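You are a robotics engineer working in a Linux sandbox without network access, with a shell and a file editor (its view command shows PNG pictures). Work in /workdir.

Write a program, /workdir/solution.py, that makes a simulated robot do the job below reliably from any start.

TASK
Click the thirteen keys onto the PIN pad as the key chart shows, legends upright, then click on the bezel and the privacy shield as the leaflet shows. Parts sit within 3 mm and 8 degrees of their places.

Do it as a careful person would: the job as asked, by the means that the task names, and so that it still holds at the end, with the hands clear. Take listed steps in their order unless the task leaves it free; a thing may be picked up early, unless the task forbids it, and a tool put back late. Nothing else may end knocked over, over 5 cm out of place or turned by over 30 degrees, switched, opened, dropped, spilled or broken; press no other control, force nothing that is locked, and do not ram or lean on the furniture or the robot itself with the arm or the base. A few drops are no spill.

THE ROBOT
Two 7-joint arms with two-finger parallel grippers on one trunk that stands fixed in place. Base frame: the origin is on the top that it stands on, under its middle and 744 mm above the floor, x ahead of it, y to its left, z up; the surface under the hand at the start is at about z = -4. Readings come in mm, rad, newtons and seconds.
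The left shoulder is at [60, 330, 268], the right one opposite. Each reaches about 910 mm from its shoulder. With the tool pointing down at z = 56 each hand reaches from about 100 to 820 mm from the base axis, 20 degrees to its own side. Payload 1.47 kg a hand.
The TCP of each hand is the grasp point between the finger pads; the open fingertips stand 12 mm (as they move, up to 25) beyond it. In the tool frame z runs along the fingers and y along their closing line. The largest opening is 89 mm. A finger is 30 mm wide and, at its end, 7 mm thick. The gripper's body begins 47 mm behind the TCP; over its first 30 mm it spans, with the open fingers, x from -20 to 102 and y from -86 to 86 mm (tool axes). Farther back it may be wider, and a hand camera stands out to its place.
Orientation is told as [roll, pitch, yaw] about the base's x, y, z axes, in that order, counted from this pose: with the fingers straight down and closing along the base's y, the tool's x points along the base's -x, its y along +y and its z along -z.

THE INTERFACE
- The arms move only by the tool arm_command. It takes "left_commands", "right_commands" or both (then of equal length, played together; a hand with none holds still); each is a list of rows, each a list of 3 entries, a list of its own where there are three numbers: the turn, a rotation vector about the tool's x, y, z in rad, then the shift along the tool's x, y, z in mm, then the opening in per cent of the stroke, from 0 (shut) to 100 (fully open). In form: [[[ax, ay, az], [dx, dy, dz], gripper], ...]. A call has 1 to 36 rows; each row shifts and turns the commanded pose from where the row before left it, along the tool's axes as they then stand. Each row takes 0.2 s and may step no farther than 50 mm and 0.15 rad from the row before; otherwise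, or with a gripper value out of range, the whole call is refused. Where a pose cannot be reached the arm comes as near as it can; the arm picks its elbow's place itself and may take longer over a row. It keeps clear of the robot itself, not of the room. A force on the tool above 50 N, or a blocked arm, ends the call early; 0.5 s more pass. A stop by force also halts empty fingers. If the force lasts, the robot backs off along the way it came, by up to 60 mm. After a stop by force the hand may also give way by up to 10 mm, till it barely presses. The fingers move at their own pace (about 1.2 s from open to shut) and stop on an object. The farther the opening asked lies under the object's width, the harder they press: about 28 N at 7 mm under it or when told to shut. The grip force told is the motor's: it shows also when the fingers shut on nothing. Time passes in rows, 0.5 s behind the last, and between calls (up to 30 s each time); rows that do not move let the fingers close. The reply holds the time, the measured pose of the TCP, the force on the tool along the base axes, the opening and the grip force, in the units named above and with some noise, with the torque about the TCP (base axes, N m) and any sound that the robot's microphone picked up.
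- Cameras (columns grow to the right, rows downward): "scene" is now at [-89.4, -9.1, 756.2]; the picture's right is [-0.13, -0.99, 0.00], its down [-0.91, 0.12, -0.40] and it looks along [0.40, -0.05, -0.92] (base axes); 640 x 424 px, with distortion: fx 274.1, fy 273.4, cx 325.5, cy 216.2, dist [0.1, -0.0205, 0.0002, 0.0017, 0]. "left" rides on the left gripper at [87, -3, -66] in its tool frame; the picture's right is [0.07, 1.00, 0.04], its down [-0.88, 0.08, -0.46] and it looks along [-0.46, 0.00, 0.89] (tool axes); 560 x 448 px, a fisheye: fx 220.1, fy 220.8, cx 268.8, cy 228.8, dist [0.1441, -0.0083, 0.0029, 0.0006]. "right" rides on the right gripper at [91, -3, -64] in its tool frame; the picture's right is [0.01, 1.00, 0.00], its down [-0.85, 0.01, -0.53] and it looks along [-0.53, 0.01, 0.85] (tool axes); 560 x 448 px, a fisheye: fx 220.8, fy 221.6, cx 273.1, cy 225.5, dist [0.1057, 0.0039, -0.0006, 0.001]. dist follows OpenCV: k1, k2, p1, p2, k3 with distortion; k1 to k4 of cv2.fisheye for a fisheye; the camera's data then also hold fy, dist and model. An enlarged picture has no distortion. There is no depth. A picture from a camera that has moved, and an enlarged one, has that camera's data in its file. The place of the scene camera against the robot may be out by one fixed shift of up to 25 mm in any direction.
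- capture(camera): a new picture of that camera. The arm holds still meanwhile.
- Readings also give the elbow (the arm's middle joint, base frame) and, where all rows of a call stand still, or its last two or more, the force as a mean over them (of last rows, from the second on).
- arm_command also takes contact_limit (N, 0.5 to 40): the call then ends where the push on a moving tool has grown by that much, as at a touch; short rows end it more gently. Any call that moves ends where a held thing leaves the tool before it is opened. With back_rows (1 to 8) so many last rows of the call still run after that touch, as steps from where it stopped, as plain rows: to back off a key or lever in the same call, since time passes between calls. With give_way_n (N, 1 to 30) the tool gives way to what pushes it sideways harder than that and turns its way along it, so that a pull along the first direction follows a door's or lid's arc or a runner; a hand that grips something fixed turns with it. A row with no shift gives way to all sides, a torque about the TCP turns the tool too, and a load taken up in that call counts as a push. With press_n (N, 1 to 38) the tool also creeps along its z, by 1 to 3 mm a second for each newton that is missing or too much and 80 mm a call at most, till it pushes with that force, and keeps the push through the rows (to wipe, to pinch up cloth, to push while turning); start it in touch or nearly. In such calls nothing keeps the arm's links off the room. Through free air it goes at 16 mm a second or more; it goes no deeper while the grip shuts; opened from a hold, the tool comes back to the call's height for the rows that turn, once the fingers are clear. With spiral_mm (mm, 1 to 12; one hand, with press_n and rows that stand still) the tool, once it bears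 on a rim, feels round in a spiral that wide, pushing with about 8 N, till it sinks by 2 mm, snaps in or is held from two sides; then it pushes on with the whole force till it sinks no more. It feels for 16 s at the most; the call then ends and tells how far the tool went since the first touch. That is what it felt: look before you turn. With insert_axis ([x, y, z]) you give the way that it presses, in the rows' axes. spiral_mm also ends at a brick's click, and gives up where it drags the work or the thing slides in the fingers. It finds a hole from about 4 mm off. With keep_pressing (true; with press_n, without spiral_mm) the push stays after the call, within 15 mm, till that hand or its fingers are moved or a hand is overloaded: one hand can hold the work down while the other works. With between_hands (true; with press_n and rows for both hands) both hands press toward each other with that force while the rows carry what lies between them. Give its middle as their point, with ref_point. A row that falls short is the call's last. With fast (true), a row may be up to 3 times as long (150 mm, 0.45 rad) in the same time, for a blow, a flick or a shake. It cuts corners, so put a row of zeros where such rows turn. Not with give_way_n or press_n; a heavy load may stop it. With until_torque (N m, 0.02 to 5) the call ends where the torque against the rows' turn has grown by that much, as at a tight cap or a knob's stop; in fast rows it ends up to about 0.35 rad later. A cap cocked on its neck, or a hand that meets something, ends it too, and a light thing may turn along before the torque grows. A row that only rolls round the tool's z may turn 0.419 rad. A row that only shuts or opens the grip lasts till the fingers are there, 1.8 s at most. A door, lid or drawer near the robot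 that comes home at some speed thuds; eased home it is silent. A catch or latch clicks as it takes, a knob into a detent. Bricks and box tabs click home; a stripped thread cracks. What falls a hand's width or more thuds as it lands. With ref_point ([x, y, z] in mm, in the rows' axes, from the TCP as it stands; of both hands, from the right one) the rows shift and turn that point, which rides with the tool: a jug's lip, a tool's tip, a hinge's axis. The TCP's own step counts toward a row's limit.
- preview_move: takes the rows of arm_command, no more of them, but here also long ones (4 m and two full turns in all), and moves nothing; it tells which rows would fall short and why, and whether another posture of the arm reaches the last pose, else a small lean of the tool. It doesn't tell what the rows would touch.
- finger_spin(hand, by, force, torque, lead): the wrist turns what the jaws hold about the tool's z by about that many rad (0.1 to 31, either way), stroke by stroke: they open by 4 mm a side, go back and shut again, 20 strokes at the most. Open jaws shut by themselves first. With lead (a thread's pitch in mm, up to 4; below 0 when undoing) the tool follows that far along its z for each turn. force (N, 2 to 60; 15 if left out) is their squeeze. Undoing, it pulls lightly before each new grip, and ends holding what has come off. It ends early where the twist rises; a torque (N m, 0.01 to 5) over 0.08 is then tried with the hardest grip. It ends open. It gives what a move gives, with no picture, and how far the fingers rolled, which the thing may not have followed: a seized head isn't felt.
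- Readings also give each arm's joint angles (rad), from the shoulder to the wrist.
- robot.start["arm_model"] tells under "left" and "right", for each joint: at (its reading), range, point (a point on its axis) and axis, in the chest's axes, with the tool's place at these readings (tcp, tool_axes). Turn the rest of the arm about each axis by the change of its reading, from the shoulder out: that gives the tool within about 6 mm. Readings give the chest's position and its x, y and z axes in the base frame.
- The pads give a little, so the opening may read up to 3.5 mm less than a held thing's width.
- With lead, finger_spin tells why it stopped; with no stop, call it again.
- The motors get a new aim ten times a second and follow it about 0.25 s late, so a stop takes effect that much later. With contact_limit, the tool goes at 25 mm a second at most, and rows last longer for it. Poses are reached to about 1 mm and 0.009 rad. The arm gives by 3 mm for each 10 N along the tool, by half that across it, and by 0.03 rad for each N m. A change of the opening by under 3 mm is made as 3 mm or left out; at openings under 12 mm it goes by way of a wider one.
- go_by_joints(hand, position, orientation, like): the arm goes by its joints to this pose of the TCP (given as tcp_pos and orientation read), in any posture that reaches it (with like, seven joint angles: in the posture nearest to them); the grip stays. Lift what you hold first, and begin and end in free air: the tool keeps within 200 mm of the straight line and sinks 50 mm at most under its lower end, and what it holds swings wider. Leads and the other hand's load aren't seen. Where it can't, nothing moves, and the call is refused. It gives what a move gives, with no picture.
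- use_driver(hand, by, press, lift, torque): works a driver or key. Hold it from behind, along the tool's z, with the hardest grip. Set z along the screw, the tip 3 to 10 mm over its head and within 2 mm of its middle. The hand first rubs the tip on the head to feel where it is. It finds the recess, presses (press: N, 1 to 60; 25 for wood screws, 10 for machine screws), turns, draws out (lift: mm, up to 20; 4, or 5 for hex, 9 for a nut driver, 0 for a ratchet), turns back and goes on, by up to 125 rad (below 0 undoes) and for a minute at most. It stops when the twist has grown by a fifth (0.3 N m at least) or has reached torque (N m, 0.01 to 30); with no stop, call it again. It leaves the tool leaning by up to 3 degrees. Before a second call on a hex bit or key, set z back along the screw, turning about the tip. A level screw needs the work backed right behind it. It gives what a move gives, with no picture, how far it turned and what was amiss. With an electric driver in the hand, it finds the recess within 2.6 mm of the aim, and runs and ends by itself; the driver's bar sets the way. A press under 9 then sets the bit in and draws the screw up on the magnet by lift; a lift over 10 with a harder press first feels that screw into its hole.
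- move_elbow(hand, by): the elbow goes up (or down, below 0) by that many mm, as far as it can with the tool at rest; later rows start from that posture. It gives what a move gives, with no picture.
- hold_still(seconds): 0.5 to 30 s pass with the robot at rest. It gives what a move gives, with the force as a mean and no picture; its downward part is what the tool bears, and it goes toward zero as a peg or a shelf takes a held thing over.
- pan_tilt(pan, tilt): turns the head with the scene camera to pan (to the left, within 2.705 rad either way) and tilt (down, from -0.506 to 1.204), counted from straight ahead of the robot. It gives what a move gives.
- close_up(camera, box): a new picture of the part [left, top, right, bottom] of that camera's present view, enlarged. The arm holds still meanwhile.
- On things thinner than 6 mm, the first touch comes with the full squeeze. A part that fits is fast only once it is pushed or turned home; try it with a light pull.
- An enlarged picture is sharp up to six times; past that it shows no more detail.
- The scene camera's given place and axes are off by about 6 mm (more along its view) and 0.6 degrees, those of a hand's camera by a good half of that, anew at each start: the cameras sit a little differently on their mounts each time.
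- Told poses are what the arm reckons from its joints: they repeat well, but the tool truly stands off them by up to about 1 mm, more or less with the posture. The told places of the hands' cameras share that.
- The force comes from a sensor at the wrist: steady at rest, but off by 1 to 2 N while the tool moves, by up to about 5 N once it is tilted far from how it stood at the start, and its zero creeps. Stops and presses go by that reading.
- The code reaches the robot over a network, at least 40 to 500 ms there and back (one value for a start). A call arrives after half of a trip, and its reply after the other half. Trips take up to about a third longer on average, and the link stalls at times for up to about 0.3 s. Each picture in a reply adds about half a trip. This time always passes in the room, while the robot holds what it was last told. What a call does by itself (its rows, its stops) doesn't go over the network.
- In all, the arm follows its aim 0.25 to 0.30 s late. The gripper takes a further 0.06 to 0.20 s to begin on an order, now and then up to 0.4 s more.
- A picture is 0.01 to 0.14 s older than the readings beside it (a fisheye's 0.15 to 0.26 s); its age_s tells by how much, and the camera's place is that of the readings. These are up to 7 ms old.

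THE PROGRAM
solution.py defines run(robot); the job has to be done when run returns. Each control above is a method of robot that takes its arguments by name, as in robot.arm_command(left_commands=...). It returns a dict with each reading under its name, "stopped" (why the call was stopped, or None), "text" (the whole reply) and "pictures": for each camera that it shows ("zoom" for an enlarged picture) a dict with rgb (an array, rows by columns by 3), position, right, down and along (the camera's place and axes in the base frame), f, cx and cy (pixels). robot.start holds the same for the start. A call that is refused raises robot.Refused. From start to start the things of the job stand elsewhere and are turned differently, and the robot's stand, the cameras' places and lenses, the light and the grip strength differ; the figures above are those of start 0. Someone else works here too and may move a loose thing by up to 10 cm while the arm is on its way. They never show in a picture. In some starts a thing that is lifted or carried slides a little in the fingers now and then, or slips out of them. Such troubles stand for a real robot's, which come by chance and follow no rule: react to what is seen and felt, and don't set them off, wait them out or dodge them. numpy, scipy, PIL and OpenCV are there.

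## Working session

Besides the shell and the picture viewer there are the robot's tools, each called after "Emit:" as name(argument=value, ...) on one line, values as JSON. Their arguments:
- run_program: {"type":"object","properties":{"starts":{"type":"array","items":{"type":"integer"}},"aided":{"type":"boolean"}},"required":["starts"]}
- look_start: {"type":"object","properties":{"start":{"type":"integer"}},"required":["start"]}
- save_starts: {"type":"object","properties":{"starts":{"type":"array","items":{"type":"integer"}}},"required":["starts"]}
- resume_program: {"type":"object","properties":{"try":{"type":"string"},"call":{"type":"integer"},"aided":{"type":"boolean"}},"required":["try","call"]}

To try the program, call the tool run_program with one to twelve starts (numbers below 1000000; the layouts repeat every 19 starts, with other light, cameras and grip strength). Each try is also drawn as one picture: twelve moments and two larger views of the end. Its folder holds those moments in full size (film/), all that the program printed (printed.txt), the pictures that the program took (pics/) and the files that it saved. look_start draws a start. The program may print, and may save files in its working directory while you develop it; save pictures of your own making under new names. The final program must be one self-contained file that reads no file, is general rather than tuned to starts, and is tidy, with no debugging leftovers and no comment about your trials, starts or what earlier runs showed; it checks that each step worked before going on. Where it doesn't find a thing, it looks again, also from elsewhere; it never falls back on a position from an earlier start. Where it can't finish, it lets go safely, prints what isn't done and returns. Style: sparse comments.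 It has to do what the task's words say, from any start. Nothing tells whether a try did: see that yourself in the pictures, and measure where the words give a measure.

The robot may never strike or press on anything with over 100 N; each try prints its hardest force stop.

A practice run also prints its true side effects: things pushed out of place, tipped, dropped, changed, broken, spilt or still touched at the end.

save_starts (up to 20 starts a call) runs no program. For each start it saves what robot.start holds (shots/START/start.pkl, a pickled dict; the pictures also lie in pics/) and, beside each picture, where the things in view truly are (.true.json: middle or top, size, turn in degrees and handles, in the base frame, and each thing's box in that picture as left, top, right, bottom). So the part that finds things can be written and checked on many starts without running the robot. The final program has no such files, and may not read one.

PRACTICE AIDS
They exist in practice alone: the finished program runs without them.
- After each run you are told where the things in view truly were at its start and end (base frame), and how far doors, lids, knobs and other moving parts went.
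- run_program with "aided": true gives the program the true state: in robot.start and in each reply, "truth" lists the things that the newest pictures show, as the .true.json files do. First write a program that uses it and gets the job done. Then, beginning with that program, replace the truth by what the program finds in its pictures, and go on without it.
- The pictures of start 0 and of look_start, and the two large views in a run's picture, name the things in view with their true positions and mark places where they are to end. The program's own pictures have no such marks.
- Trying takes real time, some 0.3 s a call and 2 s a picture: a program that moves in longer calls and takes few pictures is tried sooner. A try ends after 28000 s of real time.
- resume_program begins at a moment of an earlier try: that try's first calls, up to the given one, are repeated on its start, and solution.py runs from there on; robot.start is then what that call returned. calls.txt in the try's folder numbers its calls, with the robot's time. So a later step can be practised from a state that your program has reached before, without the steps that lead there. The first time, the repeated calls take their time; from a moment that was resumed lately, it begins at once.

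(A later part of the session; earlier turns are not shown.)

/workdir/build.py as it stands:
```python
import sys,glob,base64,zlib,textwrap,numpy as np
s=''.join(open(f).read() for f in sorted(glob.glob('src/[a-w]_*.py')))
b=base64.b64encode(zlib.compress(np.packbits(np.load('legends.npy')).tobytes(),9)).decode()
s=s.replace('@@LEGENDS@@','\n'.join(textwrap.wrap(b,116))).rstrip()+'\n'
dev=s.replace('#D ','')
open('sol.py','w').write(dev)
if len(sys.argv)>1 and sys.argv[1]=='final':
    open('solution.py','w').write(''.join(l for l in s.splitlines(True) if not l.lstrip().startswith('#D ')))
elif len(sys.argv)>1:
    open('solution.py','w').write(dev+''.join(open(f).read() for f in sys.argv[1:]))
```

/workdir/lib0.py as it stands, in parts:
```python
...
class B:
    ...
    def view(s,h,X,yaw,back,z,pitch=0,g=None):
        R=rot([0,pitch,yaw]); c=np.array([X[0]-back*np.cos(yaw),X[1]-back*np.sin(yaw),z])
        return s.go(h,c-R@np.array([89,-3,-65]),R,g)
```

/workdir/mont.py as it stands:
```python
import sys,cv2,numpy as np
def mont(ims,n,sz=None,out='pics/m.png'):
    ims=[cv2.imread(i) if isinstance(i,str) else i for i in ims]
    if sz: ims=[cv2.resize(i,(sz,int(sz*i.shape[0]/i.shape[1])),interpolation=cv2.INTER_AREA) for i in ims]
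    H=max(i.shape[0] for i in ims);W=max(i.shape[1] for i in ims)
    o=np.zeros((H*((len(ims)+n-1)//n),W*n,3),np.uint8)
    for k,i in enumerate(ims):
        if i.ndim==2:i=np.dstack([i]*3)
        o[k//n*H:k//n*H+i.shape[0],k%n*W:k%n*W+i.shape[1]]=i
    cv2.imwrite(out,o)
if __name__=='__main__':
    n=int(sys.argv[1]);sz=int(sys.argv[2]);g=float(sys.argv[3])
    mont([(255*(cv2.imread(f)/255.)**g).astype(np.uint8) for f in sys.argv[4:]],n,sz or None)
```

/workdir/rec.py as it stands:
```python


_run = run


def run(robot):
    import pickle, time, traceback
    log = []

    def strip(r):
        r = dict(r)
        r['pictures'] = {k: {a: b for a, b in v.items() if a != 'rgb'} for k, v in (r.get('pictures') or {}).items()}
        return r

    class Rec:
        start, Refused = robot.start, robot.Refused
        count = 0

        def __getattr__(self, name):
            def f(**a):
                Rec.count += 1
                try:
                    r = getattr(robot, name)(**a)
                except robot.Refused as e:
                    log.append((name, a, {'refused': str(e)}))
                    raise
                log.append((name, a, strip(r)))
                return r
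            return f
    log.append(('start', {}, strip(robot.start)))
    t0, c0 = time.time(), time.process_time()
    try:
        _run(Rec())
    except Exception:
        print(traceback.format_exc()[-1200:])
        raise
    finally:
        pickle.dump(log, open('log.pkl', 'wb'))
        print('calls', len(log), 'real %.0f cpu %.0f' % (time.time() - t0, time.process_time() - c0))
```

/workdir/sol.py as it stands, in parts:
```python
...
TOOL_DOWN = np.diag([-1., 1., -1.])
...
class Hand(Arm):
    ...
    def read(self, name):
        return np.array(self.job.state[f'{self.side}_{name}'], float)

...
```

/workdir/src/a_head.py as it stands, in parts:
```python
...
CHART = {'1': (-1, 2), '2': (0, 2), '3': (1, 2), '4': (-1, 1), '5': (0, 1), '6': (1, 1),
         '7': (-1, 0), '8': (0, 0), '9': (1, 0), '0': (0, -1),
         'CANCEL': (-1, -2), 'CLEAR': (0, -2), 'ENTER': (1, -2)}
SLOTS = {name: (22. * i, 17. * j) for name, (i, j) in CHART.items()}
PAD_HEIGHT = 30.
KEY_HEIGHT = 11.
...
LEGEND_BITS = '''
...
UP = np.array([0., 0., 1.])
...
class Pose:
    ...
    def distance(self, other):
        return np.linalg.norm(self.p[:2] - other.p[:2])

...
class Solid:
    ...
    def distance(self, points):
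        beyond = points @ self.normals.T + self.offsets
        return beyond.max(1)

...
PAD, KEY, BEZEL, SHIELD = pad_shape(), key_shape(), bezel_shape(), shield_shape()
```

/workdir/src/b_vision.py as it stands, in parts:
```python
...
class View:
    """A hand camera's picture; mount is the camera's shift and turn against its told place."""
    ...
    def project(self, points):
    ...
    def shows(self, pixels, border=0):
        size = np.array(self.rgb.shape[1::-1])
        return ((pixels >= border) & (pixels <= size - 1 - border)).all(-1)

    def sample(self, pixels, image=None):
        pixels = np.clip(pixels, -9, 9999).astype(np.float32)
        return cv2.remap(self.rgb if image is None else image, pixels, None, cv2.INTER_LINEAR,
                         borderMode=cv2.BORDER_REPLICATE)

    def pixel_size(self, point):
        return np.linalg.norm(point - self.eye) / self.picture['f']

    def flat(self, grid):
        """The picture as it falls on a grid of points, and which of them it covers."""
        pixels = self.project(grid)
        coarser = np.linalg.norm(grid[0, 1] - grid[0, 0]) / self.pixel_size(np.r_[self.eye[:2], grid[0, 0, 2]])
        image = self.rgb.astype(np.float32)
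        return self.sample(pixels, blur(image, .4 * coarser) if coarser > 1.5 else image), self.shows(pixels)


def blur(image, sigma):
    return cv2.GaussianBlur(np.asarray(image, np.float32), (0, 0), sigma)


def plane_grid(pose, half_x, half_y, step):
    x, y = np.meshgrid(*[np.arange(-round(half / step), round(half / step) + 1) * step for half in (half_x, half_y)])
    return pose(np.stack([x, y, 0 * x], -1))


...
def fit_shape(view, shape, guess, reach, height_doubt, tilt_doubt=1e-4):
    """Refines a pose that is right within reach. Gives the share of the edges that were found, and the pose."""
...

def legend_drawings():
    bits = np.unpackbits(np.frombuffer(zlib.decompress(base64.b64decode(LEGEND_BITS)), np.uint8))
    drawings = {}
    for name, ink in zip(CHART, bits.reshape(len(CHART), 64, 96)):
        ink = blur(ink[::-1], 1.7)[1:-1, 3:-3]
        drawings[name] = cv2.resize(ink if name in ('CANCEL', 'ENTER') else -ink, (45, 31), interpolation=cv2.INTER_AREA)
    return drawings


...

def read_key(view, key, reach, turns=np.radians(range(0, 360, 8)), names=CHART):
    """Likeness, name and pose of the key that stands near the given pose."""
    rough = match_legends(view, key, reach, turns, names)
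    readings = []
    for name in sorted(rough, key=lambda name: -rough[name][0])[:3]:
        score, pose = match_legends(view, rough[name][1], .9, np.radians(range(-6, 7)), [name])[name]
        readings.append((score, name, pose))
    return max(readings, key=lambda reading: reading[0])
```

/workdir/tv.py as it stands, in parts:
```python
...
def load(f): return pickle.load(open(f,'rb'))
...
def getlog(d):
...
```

View /workdir/pics/m.png

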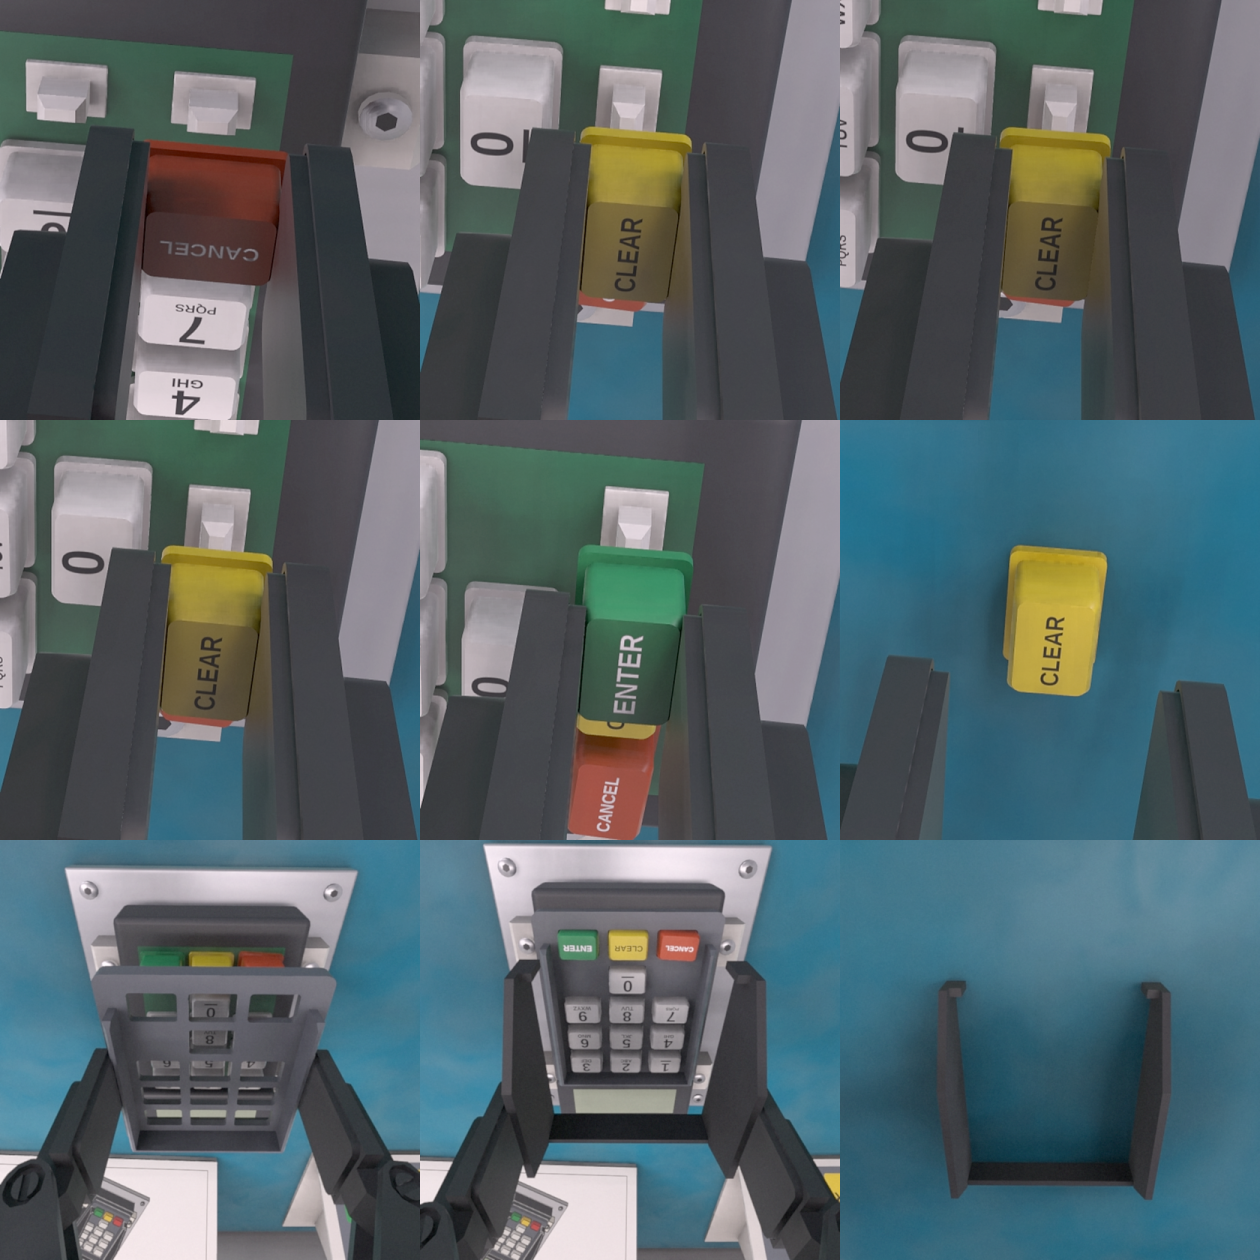

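```bash
cd /workdir && cat > t7.py <<'E'
from tv import *
import sys
L=load(sys.argv[1]+'/log.pkl');h=sys.argv[2]
st={}
for k,(n,a,r) in enumerate(L):
    st.update(r)
    if int(sys.argv[3])<=k<=int(sys.argv[4]): print(k,n[:7],{x:(len(y) if isinstance(y,list) else y) for x,y in a.items()},st['t'],st[h+'_tcp_pos'],st[h+'_orientation'],'F',st[h+'_force'],'gap',st[h+'_finger_gap'],st[h+'_finger_force'],r.get('heard') or '',(r.get('stopped') or '')[:60])
E
python3 t7.py runs/007_start0 right 570 581;python3 t7.py runs/007_start0 right 605 618; python3 t7.py runs/007_start0 left 428 452
```

```text
570 arm_com {'right_commands': 2, 'contact_limit': 5} 1009.3 [313.9, -3.1, 74.2] [-0.002, -0.002, -0.061] F [-1.2, -0.4, -1.5] gap 76.0 27.4  
571 arm_com {'right_commands': 4, 'contact_limit': 5} 1011.0 [314.0, -1.8, 67.3] [-0.002, -0.002, -0.061] F [-1.1, -0.5, -1.8] gap 76.0 27.0  
572 arm_com {'right_commands': 1, 'contact_limit': 5} 1012.0 [314.2, -3.0, 68.0] [-0.002, -0.002, -0.063] F [-1.0, -0.3, -1.6] gap 76.0 27.5  
573 arm_com {'right_commands': 31, 'contact_limit': 5} 1018.6 [313.6, -2.8, 52.6] [-0.002, -0.002, -0.063] F [-0.7, -0.6, -0.9] gap 76.0 27.3  stopped in row 29 (right hand): the force on the tool change
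574 arm_com {'right_commands': 1} 1020.1 [313.6, -2.8, 52.5] [-0.002, -0.002, -0.063] F [-0.9, -0.7, -1.2] gap 88.0 0.1  
575 arm_com {'right_commands': 5} 1021.9 [313.6, -3.3, 76.4] [-0.002, -0.003, -0.063] F [-0.8, -0.4, -1.0] gap 88.0 0.1  
576 arm_com {'right_commands': 1} 1023.6 [313.7, -3.2, 76.2] [-0.002, -0.002, -0.063] F [-1.0, -0.6, -1.2] gap 64.8 0.1  
577 arm_com {'right_commands': 2, 'contact_limit': 5} 1024.8 [318.6, -3.3, 70.8] [-0.002, -0.002, -0.063] F [-0.9, -0.7, -1.1] gap 64.8 0.0  
578 arm_com {'right_commands': 16, 'contact_limit': 3} 1028.5 [318.7, -2.8, 63.6] [0.0, 0.005, -0.061] F [-1.2, -1.3, -0.5] gap 65.2 0.1  stopped in row 14 (right hand): the force on the tool change
579 arm_com {'right_commands': 5, 'press_n': 15} 1030.9 [318.9, -3.5, 58.0] [0.0, 0.002, -0.068] F [-3.3, -3.0, 6.6] gap 76.0 3.4 snap 
580 arm_com {'right_commands': 3} 1031.9 [318.6, -2.8, 81.7] [0.005, 0.007, -0.066] F [-1.0, -0.5, -1.3] gap 65.6 0.1  stopped in row 2 (right hand): the held thing left the tool;
581 preview {'right_commands': 25} 1031.9 [318.6, -2.8, 81.7] [0.005, 0.007, -0.066] F [-1.0, -0.5, -1.3] gap 65.6 0.1  
605 arm_com {'right_commands': 2, 'contact_limit': 5} 1077.7 [332.4, -4.3, 91.9] [0.002, 0.004, -0.065] F [-1.0, -0.9, -1.4] gap 82.4 27.5  
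606 arm_com {'right_commands': 4, 'contact_limit': 5} 1079.3 [331.5, -3.9, 84.2] [0.002, 0.004, -0.065] F [-1.1, -0.9, -1.3] gap 82.4 26.9  
607 arm_com {'right_commands': 1, 'contact_limit': 5} 1080.4 [331.6, -3.9, 84.5] [0.002, 0.004, -0.065] F [-1.2, -1.0, -1.3] gap 82.4 27.5  
608 arm_com {'right_commands': 29, 'contact_limit': 5} 1086.2 [331.6, -4.2, 70.7] [0.002, 0.005, -0.063] F [-1.9, -0.6, -1.2] gap 82.4 27.5  stopped in row 25 (right hand): the force on the tool change
609 arm_com {'right_commands': 1} 1087.7 [331.6, -4.2, 70.7] [0.002, 0.005, -0.063] F [-1.0, -0.6, -1.5] gap 88.8 0.1  
610 arm_com {'right_commands': 5} 1089.5 [332.1, -4.0, 100.5] [0.002, 0.005, -0.063] F [-0.9, -0.8, -1.4] gap 88.8 0.1  
611 arm_com {'right_commands': 1} 1091.0 [332.1, -4.0, 100.2] [0.002, 0.005, -0.063] F [-0.8, -0.8, -1.3] gap 72.0 0.1  
612 arm_com {'right_commands': 2, 'contact_limit': 5} 1092.3 [328.4, -3.6, 94.7] [0.0, -0.003, -0.065] F [-1.0, -0.8, -1.1] gap 72.0 0.1  
613 arm_com {'right_commands': 16, 'contact_limit': 3} 1095.9 [328.5, -4.1, 88.0] [0.0, -0.002, -0.065] F [-1.0, -0.6, -0.2] gap 72.0 0.3  stopped in row 14 (right hand): the force on the tool change
614 arm_com {'right_commands': 5, 'press_n': 15} 1098.2 [329.1, -2.0, 87.2] [-0.004, -0.003, -0.06] F [-3.5, -4.9, 16.3] gap 71.6 10.9  
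615 arm_com {'right_commands': 5, 'press_n': 25} 1100.7 [330.1, 3.9, 79.4] [0.012, -0.009, -0.054] F [-3.2, 5.3, 16.9] gap 75.2 7.6 snap 
616 arm_com {'right_commands': 3} 1101.8 [328.0, -7.2, 88.4] [-0.007, 0.007, -0.066] F [-0.9, -0.8, -1.0] gap 71.6 0.0  stopped in row 2 (right hand): the held thing left the tool;
617 preview {'right_commands': 4} 1101.8 [328.0, -7.2, 88.4] [-0.007, 0.007, -0.066] F [-0.9, -0.8, -1.0] gap 71.6 0.0  
618 arm_com {'right_commands': 4} 1103.8 [327.6, -7.8, 219.8] [-0.007, 0.007, -0.066] F [-0.5, -0.5, -1.1] gap 88.8 0.1  
428 close_u {'camera': 'left', 'box': 4} 752.1 [288.6, 179.1, 52.9] [0.0, -0.005, 3.122] F [0.1, 0.4, -0.7] gap 28.8 0.1  
429 arm_com {'left_commands': 1, 'contact_limit': 5} 753.8 [289.7, 177.8, 53.4] [0.0, -0.003, 3.122] F [-0.1, 0.4, -0.7] gap 28.8 0.0  
430 arm_com {'left_commands': 10, 'contact_limit': 5} 756.7 [289.4, 179.4, 28.0] [0.0, 0.002, 3.131] F [-0.2, 0.6, -0.6] gap 28.8 0.0  
431 arm_com {'left_commands': 1, 'contact_limit': 5} 757.7 [289.3, 178.5, 29.0] [0.0, 0.004, 3.122] F [0.0, 0.5, -0.5] gap 28.8 0.0  
432 arm_com {'left_commands': 1} 759.4 [289.3, 178.5, 28.9] [0.0, 0.002, 3.122] F [0.0, 0.4, -0.6] gap 16.8 28.1  
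433 arm_com {'left_commands': 3} 760.9 [289.1, 178.7, 41.0] [0.0, 0.004, 3.122] F [-0.1, 0.4, -0.9] gap 16.8 27.6  
434 arm_com {'left_commands': 4} 762.6 [289.6, 178.2, 112.0] [0.002, -0.004, 3.126] F [-0.5, 0.3, -0.7] gap 16.8 28.3  
435 preview {'left_commands': 23} 762.6 [289.6, 178.2, 112.0] [0.002, -0.004, 3.126] F [-0.5, 0.3, -0.7] gap 16.8 28.3  
436 arm_com {'left_commands': 23} 768.4 [283.3, 19.9, 111.1] [-0.003, 0.002, -0.058] F [-0.1, 0.4, -0.6] gap 16.8 27.9  
437 arm_com {'left_commands': 8, 'contact_limit': 5} 770.9 [282.4, 20.8, 79.3] [0.007, 0.002, -0.063] F [-0.1, 0.3, -0.5] gap 16.8 27.6  
438 close_u {'camera': 'left', 'box': 4} 770.9 [282.4, 20.8, 79.3] [0.007, 0.002, -0.063] F [-0.1, 0.3, -0.5] gap 16.8 27.6  
439 arm_com {'left_commands': 2, 'contact_limit': 5} 772.6 [282.7, 21.1, 75.0] [-0.002, -0.007, -0.063] F [-0.1, 0.4, -0.8] gap 16.8 28.2  
440 arm_com {'left_commands': 4, 'contact_limit': 5} 774.3 [281.5, 19.7, 68.2] [-0.002, 0.002, -0.054] F [-0.3, 0.4, -0.6] gap 16.8 27.6  
441 arm_com {'left_commands': 1, 'contact_limit': 5} 775.3 [283.0, 19.5, 67.6] [-0.002, 0.002, -0.063] F [-0.2, 0.5, -0.6] gap 16.8 27.9  
442 arm_com {'left_commands': 1, 'contact_limit': 5} 776.4 [281.7, 20.8, 67.3] [0.0, 0.002, -0.063] F [-0.2, 0.4, -0.6] gap 16.8 28.3  
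443 arm_com {'left_commands': 1, 'contact_limit': 5} 777.4 [283.3, 20.4, 68.5] [-0.002, 0.002, -0.063] F [-0.3, 0.4, -0.5] gap 16.8 28.2  
444 arm_com {'left_commands': 1, 'contact_limit': 5} 778.4 [281.6, 19.8, 67.3] [0.007, -0.007, -0.063] F [-0.1, 0.4, -0.8] gap 16.8 28.6  
445 arm_com {'left_commands': 16, 'contact_limit': 5} 781.5 [282.3, 20.4, 63.9] [-0.001, 0.002, -0.054] F [0.3, 0.7, -0.2] gap 16.8 27.6  stopped in row 11 (left hand): the force on the tool changed
446 arm_com {'left_commands': 1} 782.9 [281.4, 20.4, 63.9] [-0.001, 0.002, -0.054] F [-0.2, 0.5, -0.7] gap 28.8 0.0  
447 arm_com {'left_commands': 3} 784.3 [281.1, 20.4, 77.4] [-0.002, 0.002, -0.056] F [-0.1, 0.4, -0.7] gap 29.2 0.0  
448 arm_com {'left_commands': 1} 785.8 [281.2, 20.6, 77.3] [-0.002, 0.002, -0.054] F [-0.1, 0.4, -0.7] gap 0.0 22.7  
449 arm_com {'left_commands': 2, 'contact_limit': 5} 787.1 [278.3, 20.8, 71.4] [-0.002, 0.002, -0.054] F [-0.1, 0.5, -0.5] gap 0.0 22.2  
450 arm_com {'left_commands': 16, 'contact_limit': 3} 790.9 [278.1, 20.2, 64.1] [0.007, 0.0, -0.054] F [-0.3, 0.6, 0.4] gap 0.0 21.9  stopped in row 15 (left hand): the force on the tool changed
451 arm_com {'left_commands': 5, 'press_n': 15} 792.7 [278.3, 20.0, 62.7] [0.009, -0.002, -0.056] F [-4.3, 5.6, 13.8] gap 0.0 22.0 snap 
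452 arm_com {'left_commands': 3} 794.1 [276.9, 21.1, 106.0] [-0.002, 0.0, -0.056] F [0.1, 0.6, -0.7] gap 0.0 22.0  
```

```bash
cd /workdir && python3 - <<'E'
from tv import *
L=load('runs/007_start0/log.pkl')
st={}
for k,(n,a,r) in enumerate(L):
    st.update(r)
    if a.get('press_n'): 
        h='left' if 'left_commands' in a else 'right'
        print(k,h,st[h+'_joint angles'])
print(L[425][2]['truth'] if 'truth' in L[425][2] else L[425][2].keys())
print(L[438][2]['truth'][:3] if 'truth' in L[438][2] else None)
print(L[437][2].keys(), len(L[437][2].get('truth') or []))
print(L[0][2]['arm_model']['left']['range'])
E
nproc
```

```text
126 right [0.103, 0.3, 0.778, 2.299, -0.356, 0.656, -1.934]
155 right [0.084, 0.229, 0.759, 2.372, -0.276, 0.621, -2.025]
181 right [0.096, 0.155, 0.714, 2.442, -0.192, 0.588, -2.115]
210 right [0.072, 0.274, 0.834, 2.344, -0.349, 0.639, 1.227]
270 left [0.742, 0.154, 0.154, 2.395, -0.042, 0.593, -2.272]
300 left [0.717, 0.202, 0.209, 2.327, -0.073, 0.623, -2.22]
328 left [0.15, 0.129, 0.723, 2.466, -0.15, 0.59, 2.498]
359 left [0.255, 0.173, 0.656, 2.414, -0.195, 0.597, 2.578]
388 left [-0.108, 0.384, 1.058, 2.325, -0.538, 0.696, -0.284]
421 left [0.234, 0.124, 0.714, 2.471, -0.159, 0.583, -2.128]
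451 left [0.346, 0.024, 0.613, 2.566, -0.038, 0.564, -2.208]
523 left [0.644, 0.08, 0.335, 2.498, -0.049, 0.562, -0.618]
553 left [0.628, 0.134, 0.382, 2.431, -0.094, 0.586, -0.55]
579 right [0.492, 0.145, 0.401, 2.438, -0.101, 0.574, -2.1]
614 right [0.803, 0.082, 0.082, 2.395, -0.019, 0.665, -2.183]
615 right [0.801, 0.108, 0.089, 2.395, -0.016, 0.625, -2.183]
[{'name': 'number one key', 'centre': [351.0, 17.0, 33.0], 'size': [20.0, 14.0, 11.0], 'yaw': -94.0, 'tilt': 0, 'foot_top_z': [27.0, 38.0]}, {'name': 'number two key', 'centre': [349.0, -5.0, 33.0], 'size': [20.0, 14.0, 11.0], 'yaw': -94.0, 'tilt': 0, 'foot_top_z': [27.0, 38.0]}, {'name': 'number three key', 'centre': [348.0, -27.0, 33.0], 'size': [20.0, 14.0, 11.0], 'yaw': -94.0, 'tilt': 0, 'foot_top_z': [27.0, 38.0]}, {'name': 'number four key', 'centre': [334.0, 18.0, 33.0], 'size': [20.0, 14.0, 11.0], 'yaw': -93.0, 'tilt': 0, 'foot_top_z': [27.0, 38.0]}, {'name': 'number five key', 'centre': [332.0, -4.0, 33.0], 'size': [20.0, 14.0, 11.0], 'yaw': -94.0, 'tilt': 0, 'foot_top_z': [27.0, 38.0]}, {'name': 'number six key', 'centre': [331.0, -26.0, 33.0], 'size': [20.0, 14.0, 11.0], 'yaw': -94.0, 'tilt': 0, 'foot_top_z': [27.0, 38.0]}, {'name': 'number seven key', 'centre': [317.0, 19.0, 33.0], 'size': [20.0, 14.0, 11.0], 'yaw': -94.0, 'tilt': 0, 'foot_top_z': [27.0, 38.0]}, {'name': 'number eight key', 'centre': [315.0, -3.0, 33.0], 'size': [20.0, 14.0, 11.0], 'yaw': -94.0, 'tilt': 0, 'foot_top_z': [27.0, 38.0]}, {'name': 'number nine key', 'centre': [314.0, -25.0, 33.0], 'size': [20.0, 14.0, 11.0], 'yaw': -93.0, 'tilt': 0, 'foot_top_z': [27.0, 38.0]}, {'name': 'number zero key', 'centre': [298.0, -2.0, 33.0], 'size': [20.0, 14.0, 11.0], 'yaw': -93.0, 'tilt': 0, 'foot_top_z': [27.0, 38.0]}, {'name': 'cancel key',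 'centre': [289.0, 179.0, 2.0], 'size': [20.0, 14.0, 11.0], 'yaw': 89.0, 'tilt': 0, 'foot_top_z': [-4.0, 7.0]}, {'name': 'clear key', 'centre': [313.0, -330.0, 2.0], 'size': [20.0, 14.0, 11.0], 'yaw': -87.0, 'tilt': 0, 'foot_top_z': [-4.0, 7.0]}, {'name': 'enter key', 'centre': [177.0, -179.0, 2.0], 'size': [20.0, 14.0, 11.0], 'yaw': -154.0, 'tilt': 0, 'foot_top_z': [-4.0, 7.0]}, {'name': 'key bezel', 'centre': [111.0, -56.0, 4.0], 'size': [84.0, 100.0, 16.0], 'yaw': 78.0, 'tilt': 0, 'foot_top_z': [-4.0, 12.0]}, {'name': 'privacy shield', 'centre': [386.0, 247.0, 14.0], 'size': [83.0, 89.0, 36.0], 'yaw': 71.0, 'tilt': 0, 'foot_top_z': [-4.0, 32.0]}, {'name': 'key chart', 'centre': [613.0, 193.0, 129.0], 'size': [210.0, 193.0, 265.0], 'yaw': -93.0, 'tilt': 0, 'foot_top_z': [-4.0, 262.0]}]
[{'name': 'number one key', 'centre': [351.0, 17.0, 33.0], 'size': [20.0, 14.0, 11.0], 'yaw': -94.0, 'tilt': 0, 'foot_top_z': [27.0, 38.0]}, {'name': 'number two key', 'centre': [349.0, -5.0, 33.0], 'size': [20.0, 14.0, 11.0], 'yaw': -94.0, 'tilt': 0, 'foot_top_z': [27.0, 38.0]}, {'name': 'number three key', 'centre': [348.0, -27.0, 33.0], 'size': [20.0, 14.0, 11.0], 'yaw': -94.0, 'tilt': 0, 'foot_top_z': [27.0, 38.0]}]
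dict_keys(['stopped', 'text', 't', 'left_tcp_pos', 'left_orientation', 'left_force', 'left_wrist_torque', 'left_finger_gap', 'left_finger_force', 'left_joint angles', 'left_elbow', 'right_tcp_pos', 'right_orientation', 'right_force', 'right_wrist_torque', 'right_finger_gap', 'right_finger_force', 'right_joint angles', 'right_elbow', "left joints allow a turn about the tool's z of", 'chest position', 'chest axes', 'head pan, tilt', 'truth', 'pictures']) 16
[[-3.05433, 3.05433], [-2.02458, 2.05949], [-3.05433, 3.05433], [-0.05236, 3.15905], [-3.05433, 3.05433], [-1.65806, 3.10669], [-3.05433, 3.05433]]
2
```

```bash
cd /workdir && python3 - <<'E'
import re
s=open('src/b_vision.py').read()
old=s[s.index('def legend_drawings():'):s.index('def read_key(')]
new='''def without_shading(image):
    return image - blur(image, 5)


def legend_drawings():
    bits = np.unpackbits(np.frombuffer(zlib.decompress(base64.b64decode(LEGEND_BITS)), np.uint8))
    drawings = {}
    for name, ink in zip(CHART, bits.reshape(len(CHART), 64, 96)):
        ink = cv2.resize(blur(ink[::-1], 1.7)[1:-1, 3:-3], (45, 31), interpolation=cv2.INTER_AREA)
        drawings[name] = without_shading(ink if name in LIGHT_LEGENDS else -ink)
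    return drawings


LEGENDS = legend_drawings()


def match_legends(view, key, reach, turns, names):
    """For each name the best likeness and pose of that key, within reach and the turns of the given pose."""
    top = key @ Pose(UP * KEY_HEIGHT)
    grey = np.log(blur(cv2.cvtColor(view.rgb, cv2.COLOR_RGB2GRAY), max(.3, .2 / view.pixel_size(top.p))) + 20)
    grid = plane_grid(Pose(), reach + 6.6, reach + 4.5, .3)
    best = {name: (-1., key, None) for name in names}
    for angle in turns:
        face = top @ Pose.flat((0, 0, 0), angle)
        patch = view.sample(view.project(face(grid)), grey)
        for name in names:
            _, score, _, (u, v) = cv2.minMaxLoc(cv2.matchTemplate(patch, LEGENDS[name], cv2.TM_CCOEFF_NORMED))
            cutting = patch[v:v + 31, u:u + 45]
            if score > best[name][0] and cutting.std() > .02:
                best[name] = score, face @ Pose(grid[v + 15, u + 22] - UP * KEY_HEIGHT), cutting
    return {name: (-1. if cutting is None else np.corrcoef(without_shading(cutting).flat, LEGENDS[name].flat)[0, 1], pose)
            for name, (_, pose, cutting) in best.items()}


'''
open('src/b_vision.py','w').write(s.replace(old,new))
s=open('src/a_head.py').read()
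s=s.replace("PAD_HEIGHT = 30.","LIGHT_LEGENDS = ('CANCEL', 'ENTER')\nPAD_HEIGHT = 30.")
open('src/a_head.py','w').write(s)
E
python3 build.py; cat >> tv.py <<'E'
NAMES=dict(zip('one two three four five six seven eight nine zero cancel clear enter key privacy'.split(),list(CHART)+['bezel','shield']))
def tname(t):
    n=t['name']
    return NAMES.get(n.split()[-2]) if n.endswith((' key','bezel','shield')) else None
def truth(r): return {tname(t):t for t in r.get('truth') or [] if tname(t)}
def tpose(t): return Pose.flat([*t['centre'][:2],t['foot_top_z'][0]],np.radians(t['yaw']))
E
cat > t8.py <<'E'
from tv import *
L=getlog('runs/007_start0')
M={'right':np.array([-1.936,-4.618,2.167,.003,-.005,0]),'left':np.array([-1.555,1.487,-.12,-.005,-.007,-.003])}
tr=[];fa=[]
rng=np.random.default_rng(0)
for k,(n,a,r) in enumerate(L):
    if n!='close_up' or k<60: continue
    v=View(r['pictures']['zoom'],M[a['camera']]);T=truth(r)
    for nm,t in T.items():
        p=tpose(t)
        if nm in CHART and v.shows(v.project(p((0,0,11))),40) and p.p[2]<0 :
            s,name,q=read_key(v,Pose(p.p+[3,-2,.7]),9)
            sh=fit_shape(v,KEY,q,.5,.15)[0]
            tr.append((round(s,2),round(sh,2),k,nm,name,round(q.distance(p),1),round(v.pixel_size(p.p),2)))
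        elif nm in CHART and p.p[2]>35:
            s,name,q=read_key(v,p,6,np.radians([-8,0,8]))
            print('held',k,nm,name,round(s,2),round(fit_shape(v,KEY,q,.5,2)[0],2))
        elif nm not in CHART and p.p[2]<0:
            S_=BEZEL if nm=='bezel' else SHIELD
            for c in p(S_.points[rng.choice(len(S_.points),10)])*[1,1,0]+[0,0,-3.3]:
                if v.shows(v.project(c),20):
                    s,name,q=read_key(v,Pose(c),9);fa.append((round(s,2),round(fit_shape(v,KEY,q,.5,.15)[0],2),k,nm,name))
f=lambda l:print(*[' '.join(map(str,x)) for x in l],sep='\n')
f(sorted(tr)[:14]);print(len(tr),np.median([t[0] for t in tr]),sorted([float(t[1]) for t in tr])[:10]);f(sorted(fa)[::-1][:8]);print(len(fa),max(x[1] for x in fa))
E
time python3 t8.py
```

```text
held 115 1 1 0.96 0.52
held 146 2 2 0.93 0.51
held 172 3 3 0.93 0.51
held 197 4 4 0.91 0.45
held 260 5 5 0.92 0.53
held 287 6 6 0.91 0.52
held 317 7 7 0.96 0.54
held 346 8 8 0.94 0.51
held 375 9 9 0.96 0.57
held 408 0 0 0.96 0.51
held 438 CANCEL CANCEL 0.89 0.49
held 468 CLEAR CLEAR 0.87 0.65
held 490 CLEAR CLEAR 0.88 0.52
held 512 CLEAR CLEAR 0.89 0.54
held 540 ENTER ENTER 0.89 0.59
0.88 0.71 80 CLEAR CLEAR 1.0 0.49
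0.88 0.98 500 CLEAR CLEAR 0.9 0.2
0.89 0.97 455 CLEAR CLEAR 0.6 0.2
0.9 0.83 481 CLEAR CLEAR 0.6 0.11
0.9 0.98 363 9 9 0.5 0.2
0.91 0.77 227 5 5 1.2 0.21
0.92 0.7 159 CANCEL CANCEL 0.5 0.19
0.92 0.76 159 3 3 0.4 0.2
0.92 0.76 230 5 5 0.9 0.11
0.92 0.87 94 8 8 0.4 0.36
0.92 0.99 94 ENTER ENTER 0.4 0.37
0.93 0.64 130 2 2 0.4 0.21
0.93 0.77 185 4 4 0.2 0.2
0.93 0.82 335 8 8 1.1 0.11
50 0.935 [0.64, 0.69, 0.7, 0.71, 0.73, 0.74, 0.75, 0.75, 0.76, 0.76]
0.69 0.12 590 shield CANCEL
0.68 0.01 590 shield CANCEL
0.67 0.28 97 bezel CANCEL
0.67 0.28 97 bezel CANCEL
0.67 0.25 98 bezel CANCEL
0.67 0.21 590 shield ENTER
0.67 0.19 559 bezel CANCEL
0.67 0.01 590 shield CANCEL
94 0.45
real	0m16.581s
user	0m16.476s
sys	0m0.432s
```

```bash
cd /workdir && head -3 runs/007_start0/calls.txt | cut -c1-150; grep -n -E "1018\.|1086\.|1012\.|1080\.|781\.|682\." runs/007_start0/calls.txt | cut -c1-150
```

```text
1 1.3 s arm_command
2 5.3 s go_by_joints
3 8.7 s arm_command
389:389 682.0 s arm_command
390:390 682.6 s preview_move
445:445 781.5 s arm_command
572:572 1012.0 s arm_command
573:573 1018.6 s arm_command
607:607 1080.4 s arm_command
608:608 1086.2 s arm_command
```

```bash
cd /workdir && cat > x1.py <<'E'


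def run(robot):
    st = dict(robot.start)
    print(list(st.keys()), list((st.get('pictures') or {}).keys()))
    h = 'right'
    def pose():
        return Pose(st[h + '_tcp_pos'], Rotation.from_euler('xyz', st[h + '_orientation']).as_matrix() @ TOOL_DOWN)
    def cmd(tag, rows, **k):
        r = robot.arm_command(**{h + '_commands': rows}, **k); st.update(r)
        print(tag, st[h + '_tcp_pos'], st[h + '_orientation'], st[h + '_force'], st[h + '_finger_gap'], r.get('heard'), (r['stopped'] or '')[:50])
        return r
    Z = [0, 0, 0]
    for f in (10, 15, 20, 25, 30, 37, 38):
        r = cmd(f'hold {f}', [[Z, Z, 0]] * 5, press_n=f)
    print(r['text'])
    robot.close_up(camera=h, box=[130, 100, 420, 390])
    cmd('up', [[Z, [0, 0, -.5], 0]] * 2)
    cmd('open', [[Z, Z, 100]])
    z = st[h + '_tcp_pos'][2]
    cmd('up', [[Z, [0, 0, -(100 - z) / 5], 100]] * 5)
    d = pose().R.T @ (np.array([328.4, -3.8, 100]) - pose().p)
    cmd('turn', [[[0, 0, .13], (d / 3).tolist(), 78]] * 3)
    cmd('down', [[Z, [0, 0, .7], 78]] * 25, contact_limit=3)
    for f in (15, 25, 37):
        cmd(f'top {f}', [[Z, Z, 78]] * 5, press_n=f)
    robot.close_up(camera=h, box=[130, 100, 420, 390])
    cmd('up', [[Z, [0, 0, -5], 78]] * 6)
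    rng = np.random.default_rng(0)
    for i in range(14):
        cmd('jit', [[Z, (rng.normal(size=3) * .3).round(2).tolist(), 78]])
        robot.close_up(camera=h, box=[170, 120, 370, 320])
E
python3 build.py x1.py rec.py
```

```text
(no output)
```

Emit:
resume_program(try="007_start0", call=608, aided=true)

```text
start 0: the program ran to its end; ended at 1138 s after 46 calls; force stops 0; side effects: pad shield is still touched; picture: runs/008_start0/film.png
truly, at the start (base frame, mm): number one key middle [470.0, 181.0, 2.0], turned -147.0 degrees; number two key middle [368.0, -236.0, 2.0], turned 117.0 degrees; number three key middle [300.0, 130.0, 2.0], turned 169.0 degrees; number four key middle [382.0, -155.0, 2.0], turned -3.0 degrees; number five key middle [167.0, 273.0, 2.0], turned -23.0 degrees; number six key middle [189.0, 121.0, 2.0], turned 24.0 degrees; number seven key middle [143.0, 38.0, 2.0], turned 155.0 degrees; number eight key middle [210.0, -154.0, 2.0], turned 157.0 degrees; number nine key middle [296.0, -123.0, 2.0], turned -91.0 degrees; number zero key middle [261.0, 119.0, 2.0], turned 125.0 degrees; cancel key middle [289.0, 179.0, 2.0], turned 89.0 degrees; clear key middle [313.0, -330.0, 2.0], turned -87.0 degrees; enter key middle [177.0, -179.0, 2.0], turned -154.0 degrees; key bezel middle [111.0, -56.0, 4.0], turned 78.0 degrees; privacy shield middle [389.0, 170.0, 14.0], turned 76.0 degrees; key chart middle [613.0, 193.0, 129.0], turned -93.0 degrees
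truly, at the end (base frame, mm): number one key middle [351.0, 17.0, 33.0], turned -94.0 degrees; number two key middle [349.0, -5.0, 33.0], turned -94.0 degrees; number three key middle [348.0, -27.0, 33.0], turned -94.0 degrees; number four key middle [334.0, 18.0, 33.0], turned -93.0 degrees; number five key middle [332.0, -4.0, 33.0], turned -94.0 degrees; number six key middle [331.0, -26.0, 33.0], turned -94.0 degrees; number seven key middle [317.0, 19.0, 33.0], turned -94.0 degrees; number eight key middle [315.0, -3.0, 33.0], turned -94.0 degrees; number nine key middle [314.0, -25.0, 33.0], turned -93.0 degrees; number zero key middle [298.0, -2.0, 33.0], turned -93.0 degrees; cancel key middle [283.0, 21.0, 33.0], turned -97.0 degrees; clear key middle [281.0, -1.0, 33.0], turned -94.0 degrees; enter key middle [280.0, -23.0, 33.0], turned -94.0 degrees; key bezel middle [317.0, -3.0, 34.0], turned -93.0 degrees; privacy shield middle [321.0, -30.0, 53.0], turned -93.0 degrees; pin pad leaflet middle [590.0, -222.0, 129.0], turned -97.0 degrees
, 0.06, 0.01]
left_finger_gap: 0.0
left_finger_force: 22.6
left_joint angles: [-0.017, -0.293, -0.126, 1.532, -0.042, 1.902, 0.047]
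left_elbow: [24.9, 336.0, 564.0]
right_tcp_pos: [335.1, -3.8, 45.7]
right_orientation: [-0.009, -0.002, -0.063]
right_force: [-8.1, -13.0, 36.7]
right_mean force: [-8.21, -13.35, 36.87]
right_wrist_torque: [-0.58, 0.1, 0.13]
right_finger_gap: 82.8
right_finger_force: 28.1
right_joint angles: [0.803, 0.195, 0.068, 2.402, -0.037, 0.553, -2.178]
right_elbow: [133.0, -250.0, 544.9]
right joints allow a turn about the tool's z of: [5.934, -1.571]
chest position: [-0.0, -0.0, 267.9]
chest axes: [[1.0, 0.0, 0.0004], [0.0, 1.0, 0.0], [-0.0004, 0.0, 1.0]]
head pan, tilt: [-0.129, 1.161]
up [335.1, -3.8, 45.7] [-0.009, -0.002, -0.063] [-8.3, -13.1, 35.9] 82.8 None 
open [335.3, -4.0, 47.4] [-0.005, -0.002, -0.063] [-0.8, -1.1, -1.4] 88.8 pop 
up [331.8, -4.3, 81.3] [-0.002, 0.005, -0.063] [-0.7, -0.5, -1.6] 88.8 None 
turn [328.6, -4.1, 99.7] [-0.001, 0.004, -0.452] [-0.8, -0.5, -1.0] 68.8 None 
down [328.7, -2.8, 97.3] [0.006, 0.002, -0.451] [-1.1, -1.0, 0.0] 68.8 None stopped in row 9 (right hand): the force on the to
top 15 [329.3, -1.8, 83.6] [0.01, 0.0, -0.448] [0.2, 1.1, 2.8] 71.2 None 
top 25 [329.7, -1.5, 61.9] [-0.007, -0.005, -0.45] [-3.0, -1.7, 12.3] 74.0 None 
top 37 [328.9, -4.0, 55.2] [-0.03, -0.012, -0.466] [-11.7, -12.1, 33.3] 81.2 None 
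up [327.9, -4.2, 71.4] [0.0, 0.0, -0.452] [-2.4, -1.2, 1.6] 72.0 None 
jit [327.9, -3.9, 71.7] [0.0, 0.0, -0.452] [-1.7, -1.3, 1.6] 72.0 None 
jit [327.9, -3.8, 71.8] [0.0, 0.0, -0.452] [-1.8, -1.3, 1.6] 72.0 None 
jit [328.0, -3.9, 71.8] [0.0, 0.0, -0.452] [-1.8, -1.3, 1.7] 72.0 None 
jit [328.0, -3.9, 71.8] [0.0, 0.0, -0.452] [-1.7, -1.4, 1.6] 72.0 None 
jit [328.9, -3.4, 72.0] [0.0, 0.0, -0.452] [-2.4, -0.9, 1.6] 72.0 None 
jit [328.9, -3.5, 72.0] [0.0, 0.0, -0.452] [-2.4, -1.1, 1.6] 72.0 None 
jit [329.0, -3.5, 72.0] [0.0, 0.0, -0.452] [-2.2, -1.1, 1.7] 72.0 None 
jit [329.0, -3.5, 72.0] [0.0, 0.0, -0.452] [-2.2, -1.0, 1.6] 72.0 None 
jit [328.8, -3.3, 72.7] [0.002, 0.0, -0.454] [-0.3, -1.3, 1.8] 72.0 None 
jit [329.0, -4.0, 71.9] [0.0, 0.0, -0.452] [-1.2, -1.2, 1.6] 72.0 None 
jit [329.1, -4.1, 71.9] [0.0, 0.0, -0.452] [-1.2, -1.2, 1.6] 72.0 None 
jit [329.1, -4.1, 71.9] [0.0, 0.0, -0.452] [-1.1, -1.2, 1.7] 72.0 None 
jit [329.1, -4.1, 71.9] [0.0, 0.0, -0.452] [-1.1, -1.2, 1.8] 72.0 None 
jit [329.1, -4.1, 71.9] [0.0, 0.0, -0.452] [-1.0, -1.2, 1.6] 72.0 None 
calls 47 real 58 cpu 0
```

```bash
cd /workdir && head -9 runs/008_start0/printed.txt | cut -c1-250; ls runs/008_start0/pics | head -5; python3 - <<'E'
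from tv import *
L=load('runs/008_start0/log.pkl')
for k,(n,a,r) in enumerate(L[:20]):
    t=truth(r).get('shield'); print(k,n,a.get('press_n'),t and (t['centre'],t['tilt'],t['foot_top_z']),r.get('heard'))
E
f=$(ls runs/008_start0/pics/*zoom.png | head -2); python3 mont.py 2 600 0.6 $f
```

```text
['stopped', 'text', 't', 'left_tcp_pos', 'left_orientation', 'left_force', 'left_wrist_torque', 'left_finger_gap', 'left_finger_force', 'left_joint angles', 'left_elbow', 'right_tcp_pos', 'right_orientation', 'right_force', 'right_wrist_torque', 'rig
hold 10 [331.3, -3.6, 70.2] [0.0, 0.003, -0.059] [-4.7, -3.1, 9.6] 82.4 None 
hold 15 [331.4, -3.6, 70.1] [0.0, 0.005, -0.059] [-6.2, -5.0, 14.0] 82.4 None 
hold 20 [331.4, -3.6, 69.9] [0.0, 0.005, -0.059] [-7.6, -6.7, 18.6] 82.4 None 
hold 25 [332.3, -3.7, 68.4] [-0.002, 0.002, -0.063] [-9.1, -8.5, 23.9] 82.8 None 
hold 30 [334.0, -3.7, 61.0] [0.0, -0.002, -0.063] [-5.5, -9.2, 24.2] 82.8 None 
hold 37 [335.0, -3.9, 46.2] [-0.002, -0.002, -0.063] [-6.4, -11.6, 31.4] 82.8 snap 
hold 38 [335.1, -3.8, 45.7] [-0.009, -0.002, -0.063] [-8.1, -13.0, 36.7] 82.8 None 
t: 1099.1
674_zoom.json
674_zoom.png
683_zoom.json
683_zoom.png
686_zoom.json
0 start None ([323.0, -4.0, 52.0], 0, [33.0, 70.0]) None
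1 arm_command 10 ([323.0, -3.0, 52.0], 0, [33.0, 70.0]) None
2 arm_command 15 ([323.0, -3.0, 52.0], 0, [33.0, 70.0]) None
3 arm_command 20 ([323.0, -3.0, 51.0], 1, [33.0, 70.0]) None
4 arm_command 25 ([323.0, -3.0, 51.0], 1, [32.0, 70.0]) None
5 arm_command 30 ([323.0, -3.0, 51.0], 1, [32.0, 70.0]) None
6 arm_command 37 ([322.0, -3.0, 50.0], 0, [32.0, 69.0]) snap
7 arm_command 38 ([322.0, -3.0, 50.0], 0, [32.0, 69.0]) None
8 close_up None ([322.0, -3.0, 50.0], 0, [32.0, 69.0]) None
9 arm_command None ([322.0, -3.0, 50.0], 0, [32.0, 69.0]) None
10 arm_command None ([323.0, -3.0, 52.0], 0, [34.0, 70.0]) pop
11 arm_command None ([323.0, -3.0, 52.0], 0, [34.0, 70.0]) None
12 arm_command None ([323.0, -13.0, 55.0], 8, [31.0, 79.0]) None
13 arm_command None ([323.0, -12.0, 56.0], 7, [33.0, 79.0]) None
14 arm_command 15 ([321.0, -28.0, 52.0], 10, [25.0, 79.0]) None
15 arm_command 25 ([320.0, -30.0, 51.0], 11, [24.0, 79.0]) None
16 arm_command 37 ([320.0, -31.0, 51.0], 11, [24.0, 79.0]) None
17 close_up None ([320.0, -31.0, 51.0], 11, [24.0, 79.0]) None
18 arm_command None ([320.0, -30.0, 54.0], 8, [29.0, 79.0]) None
19 arm_command None ([320.0, -30.0, 54.0], 7, [30.0, 79.0]) None
```

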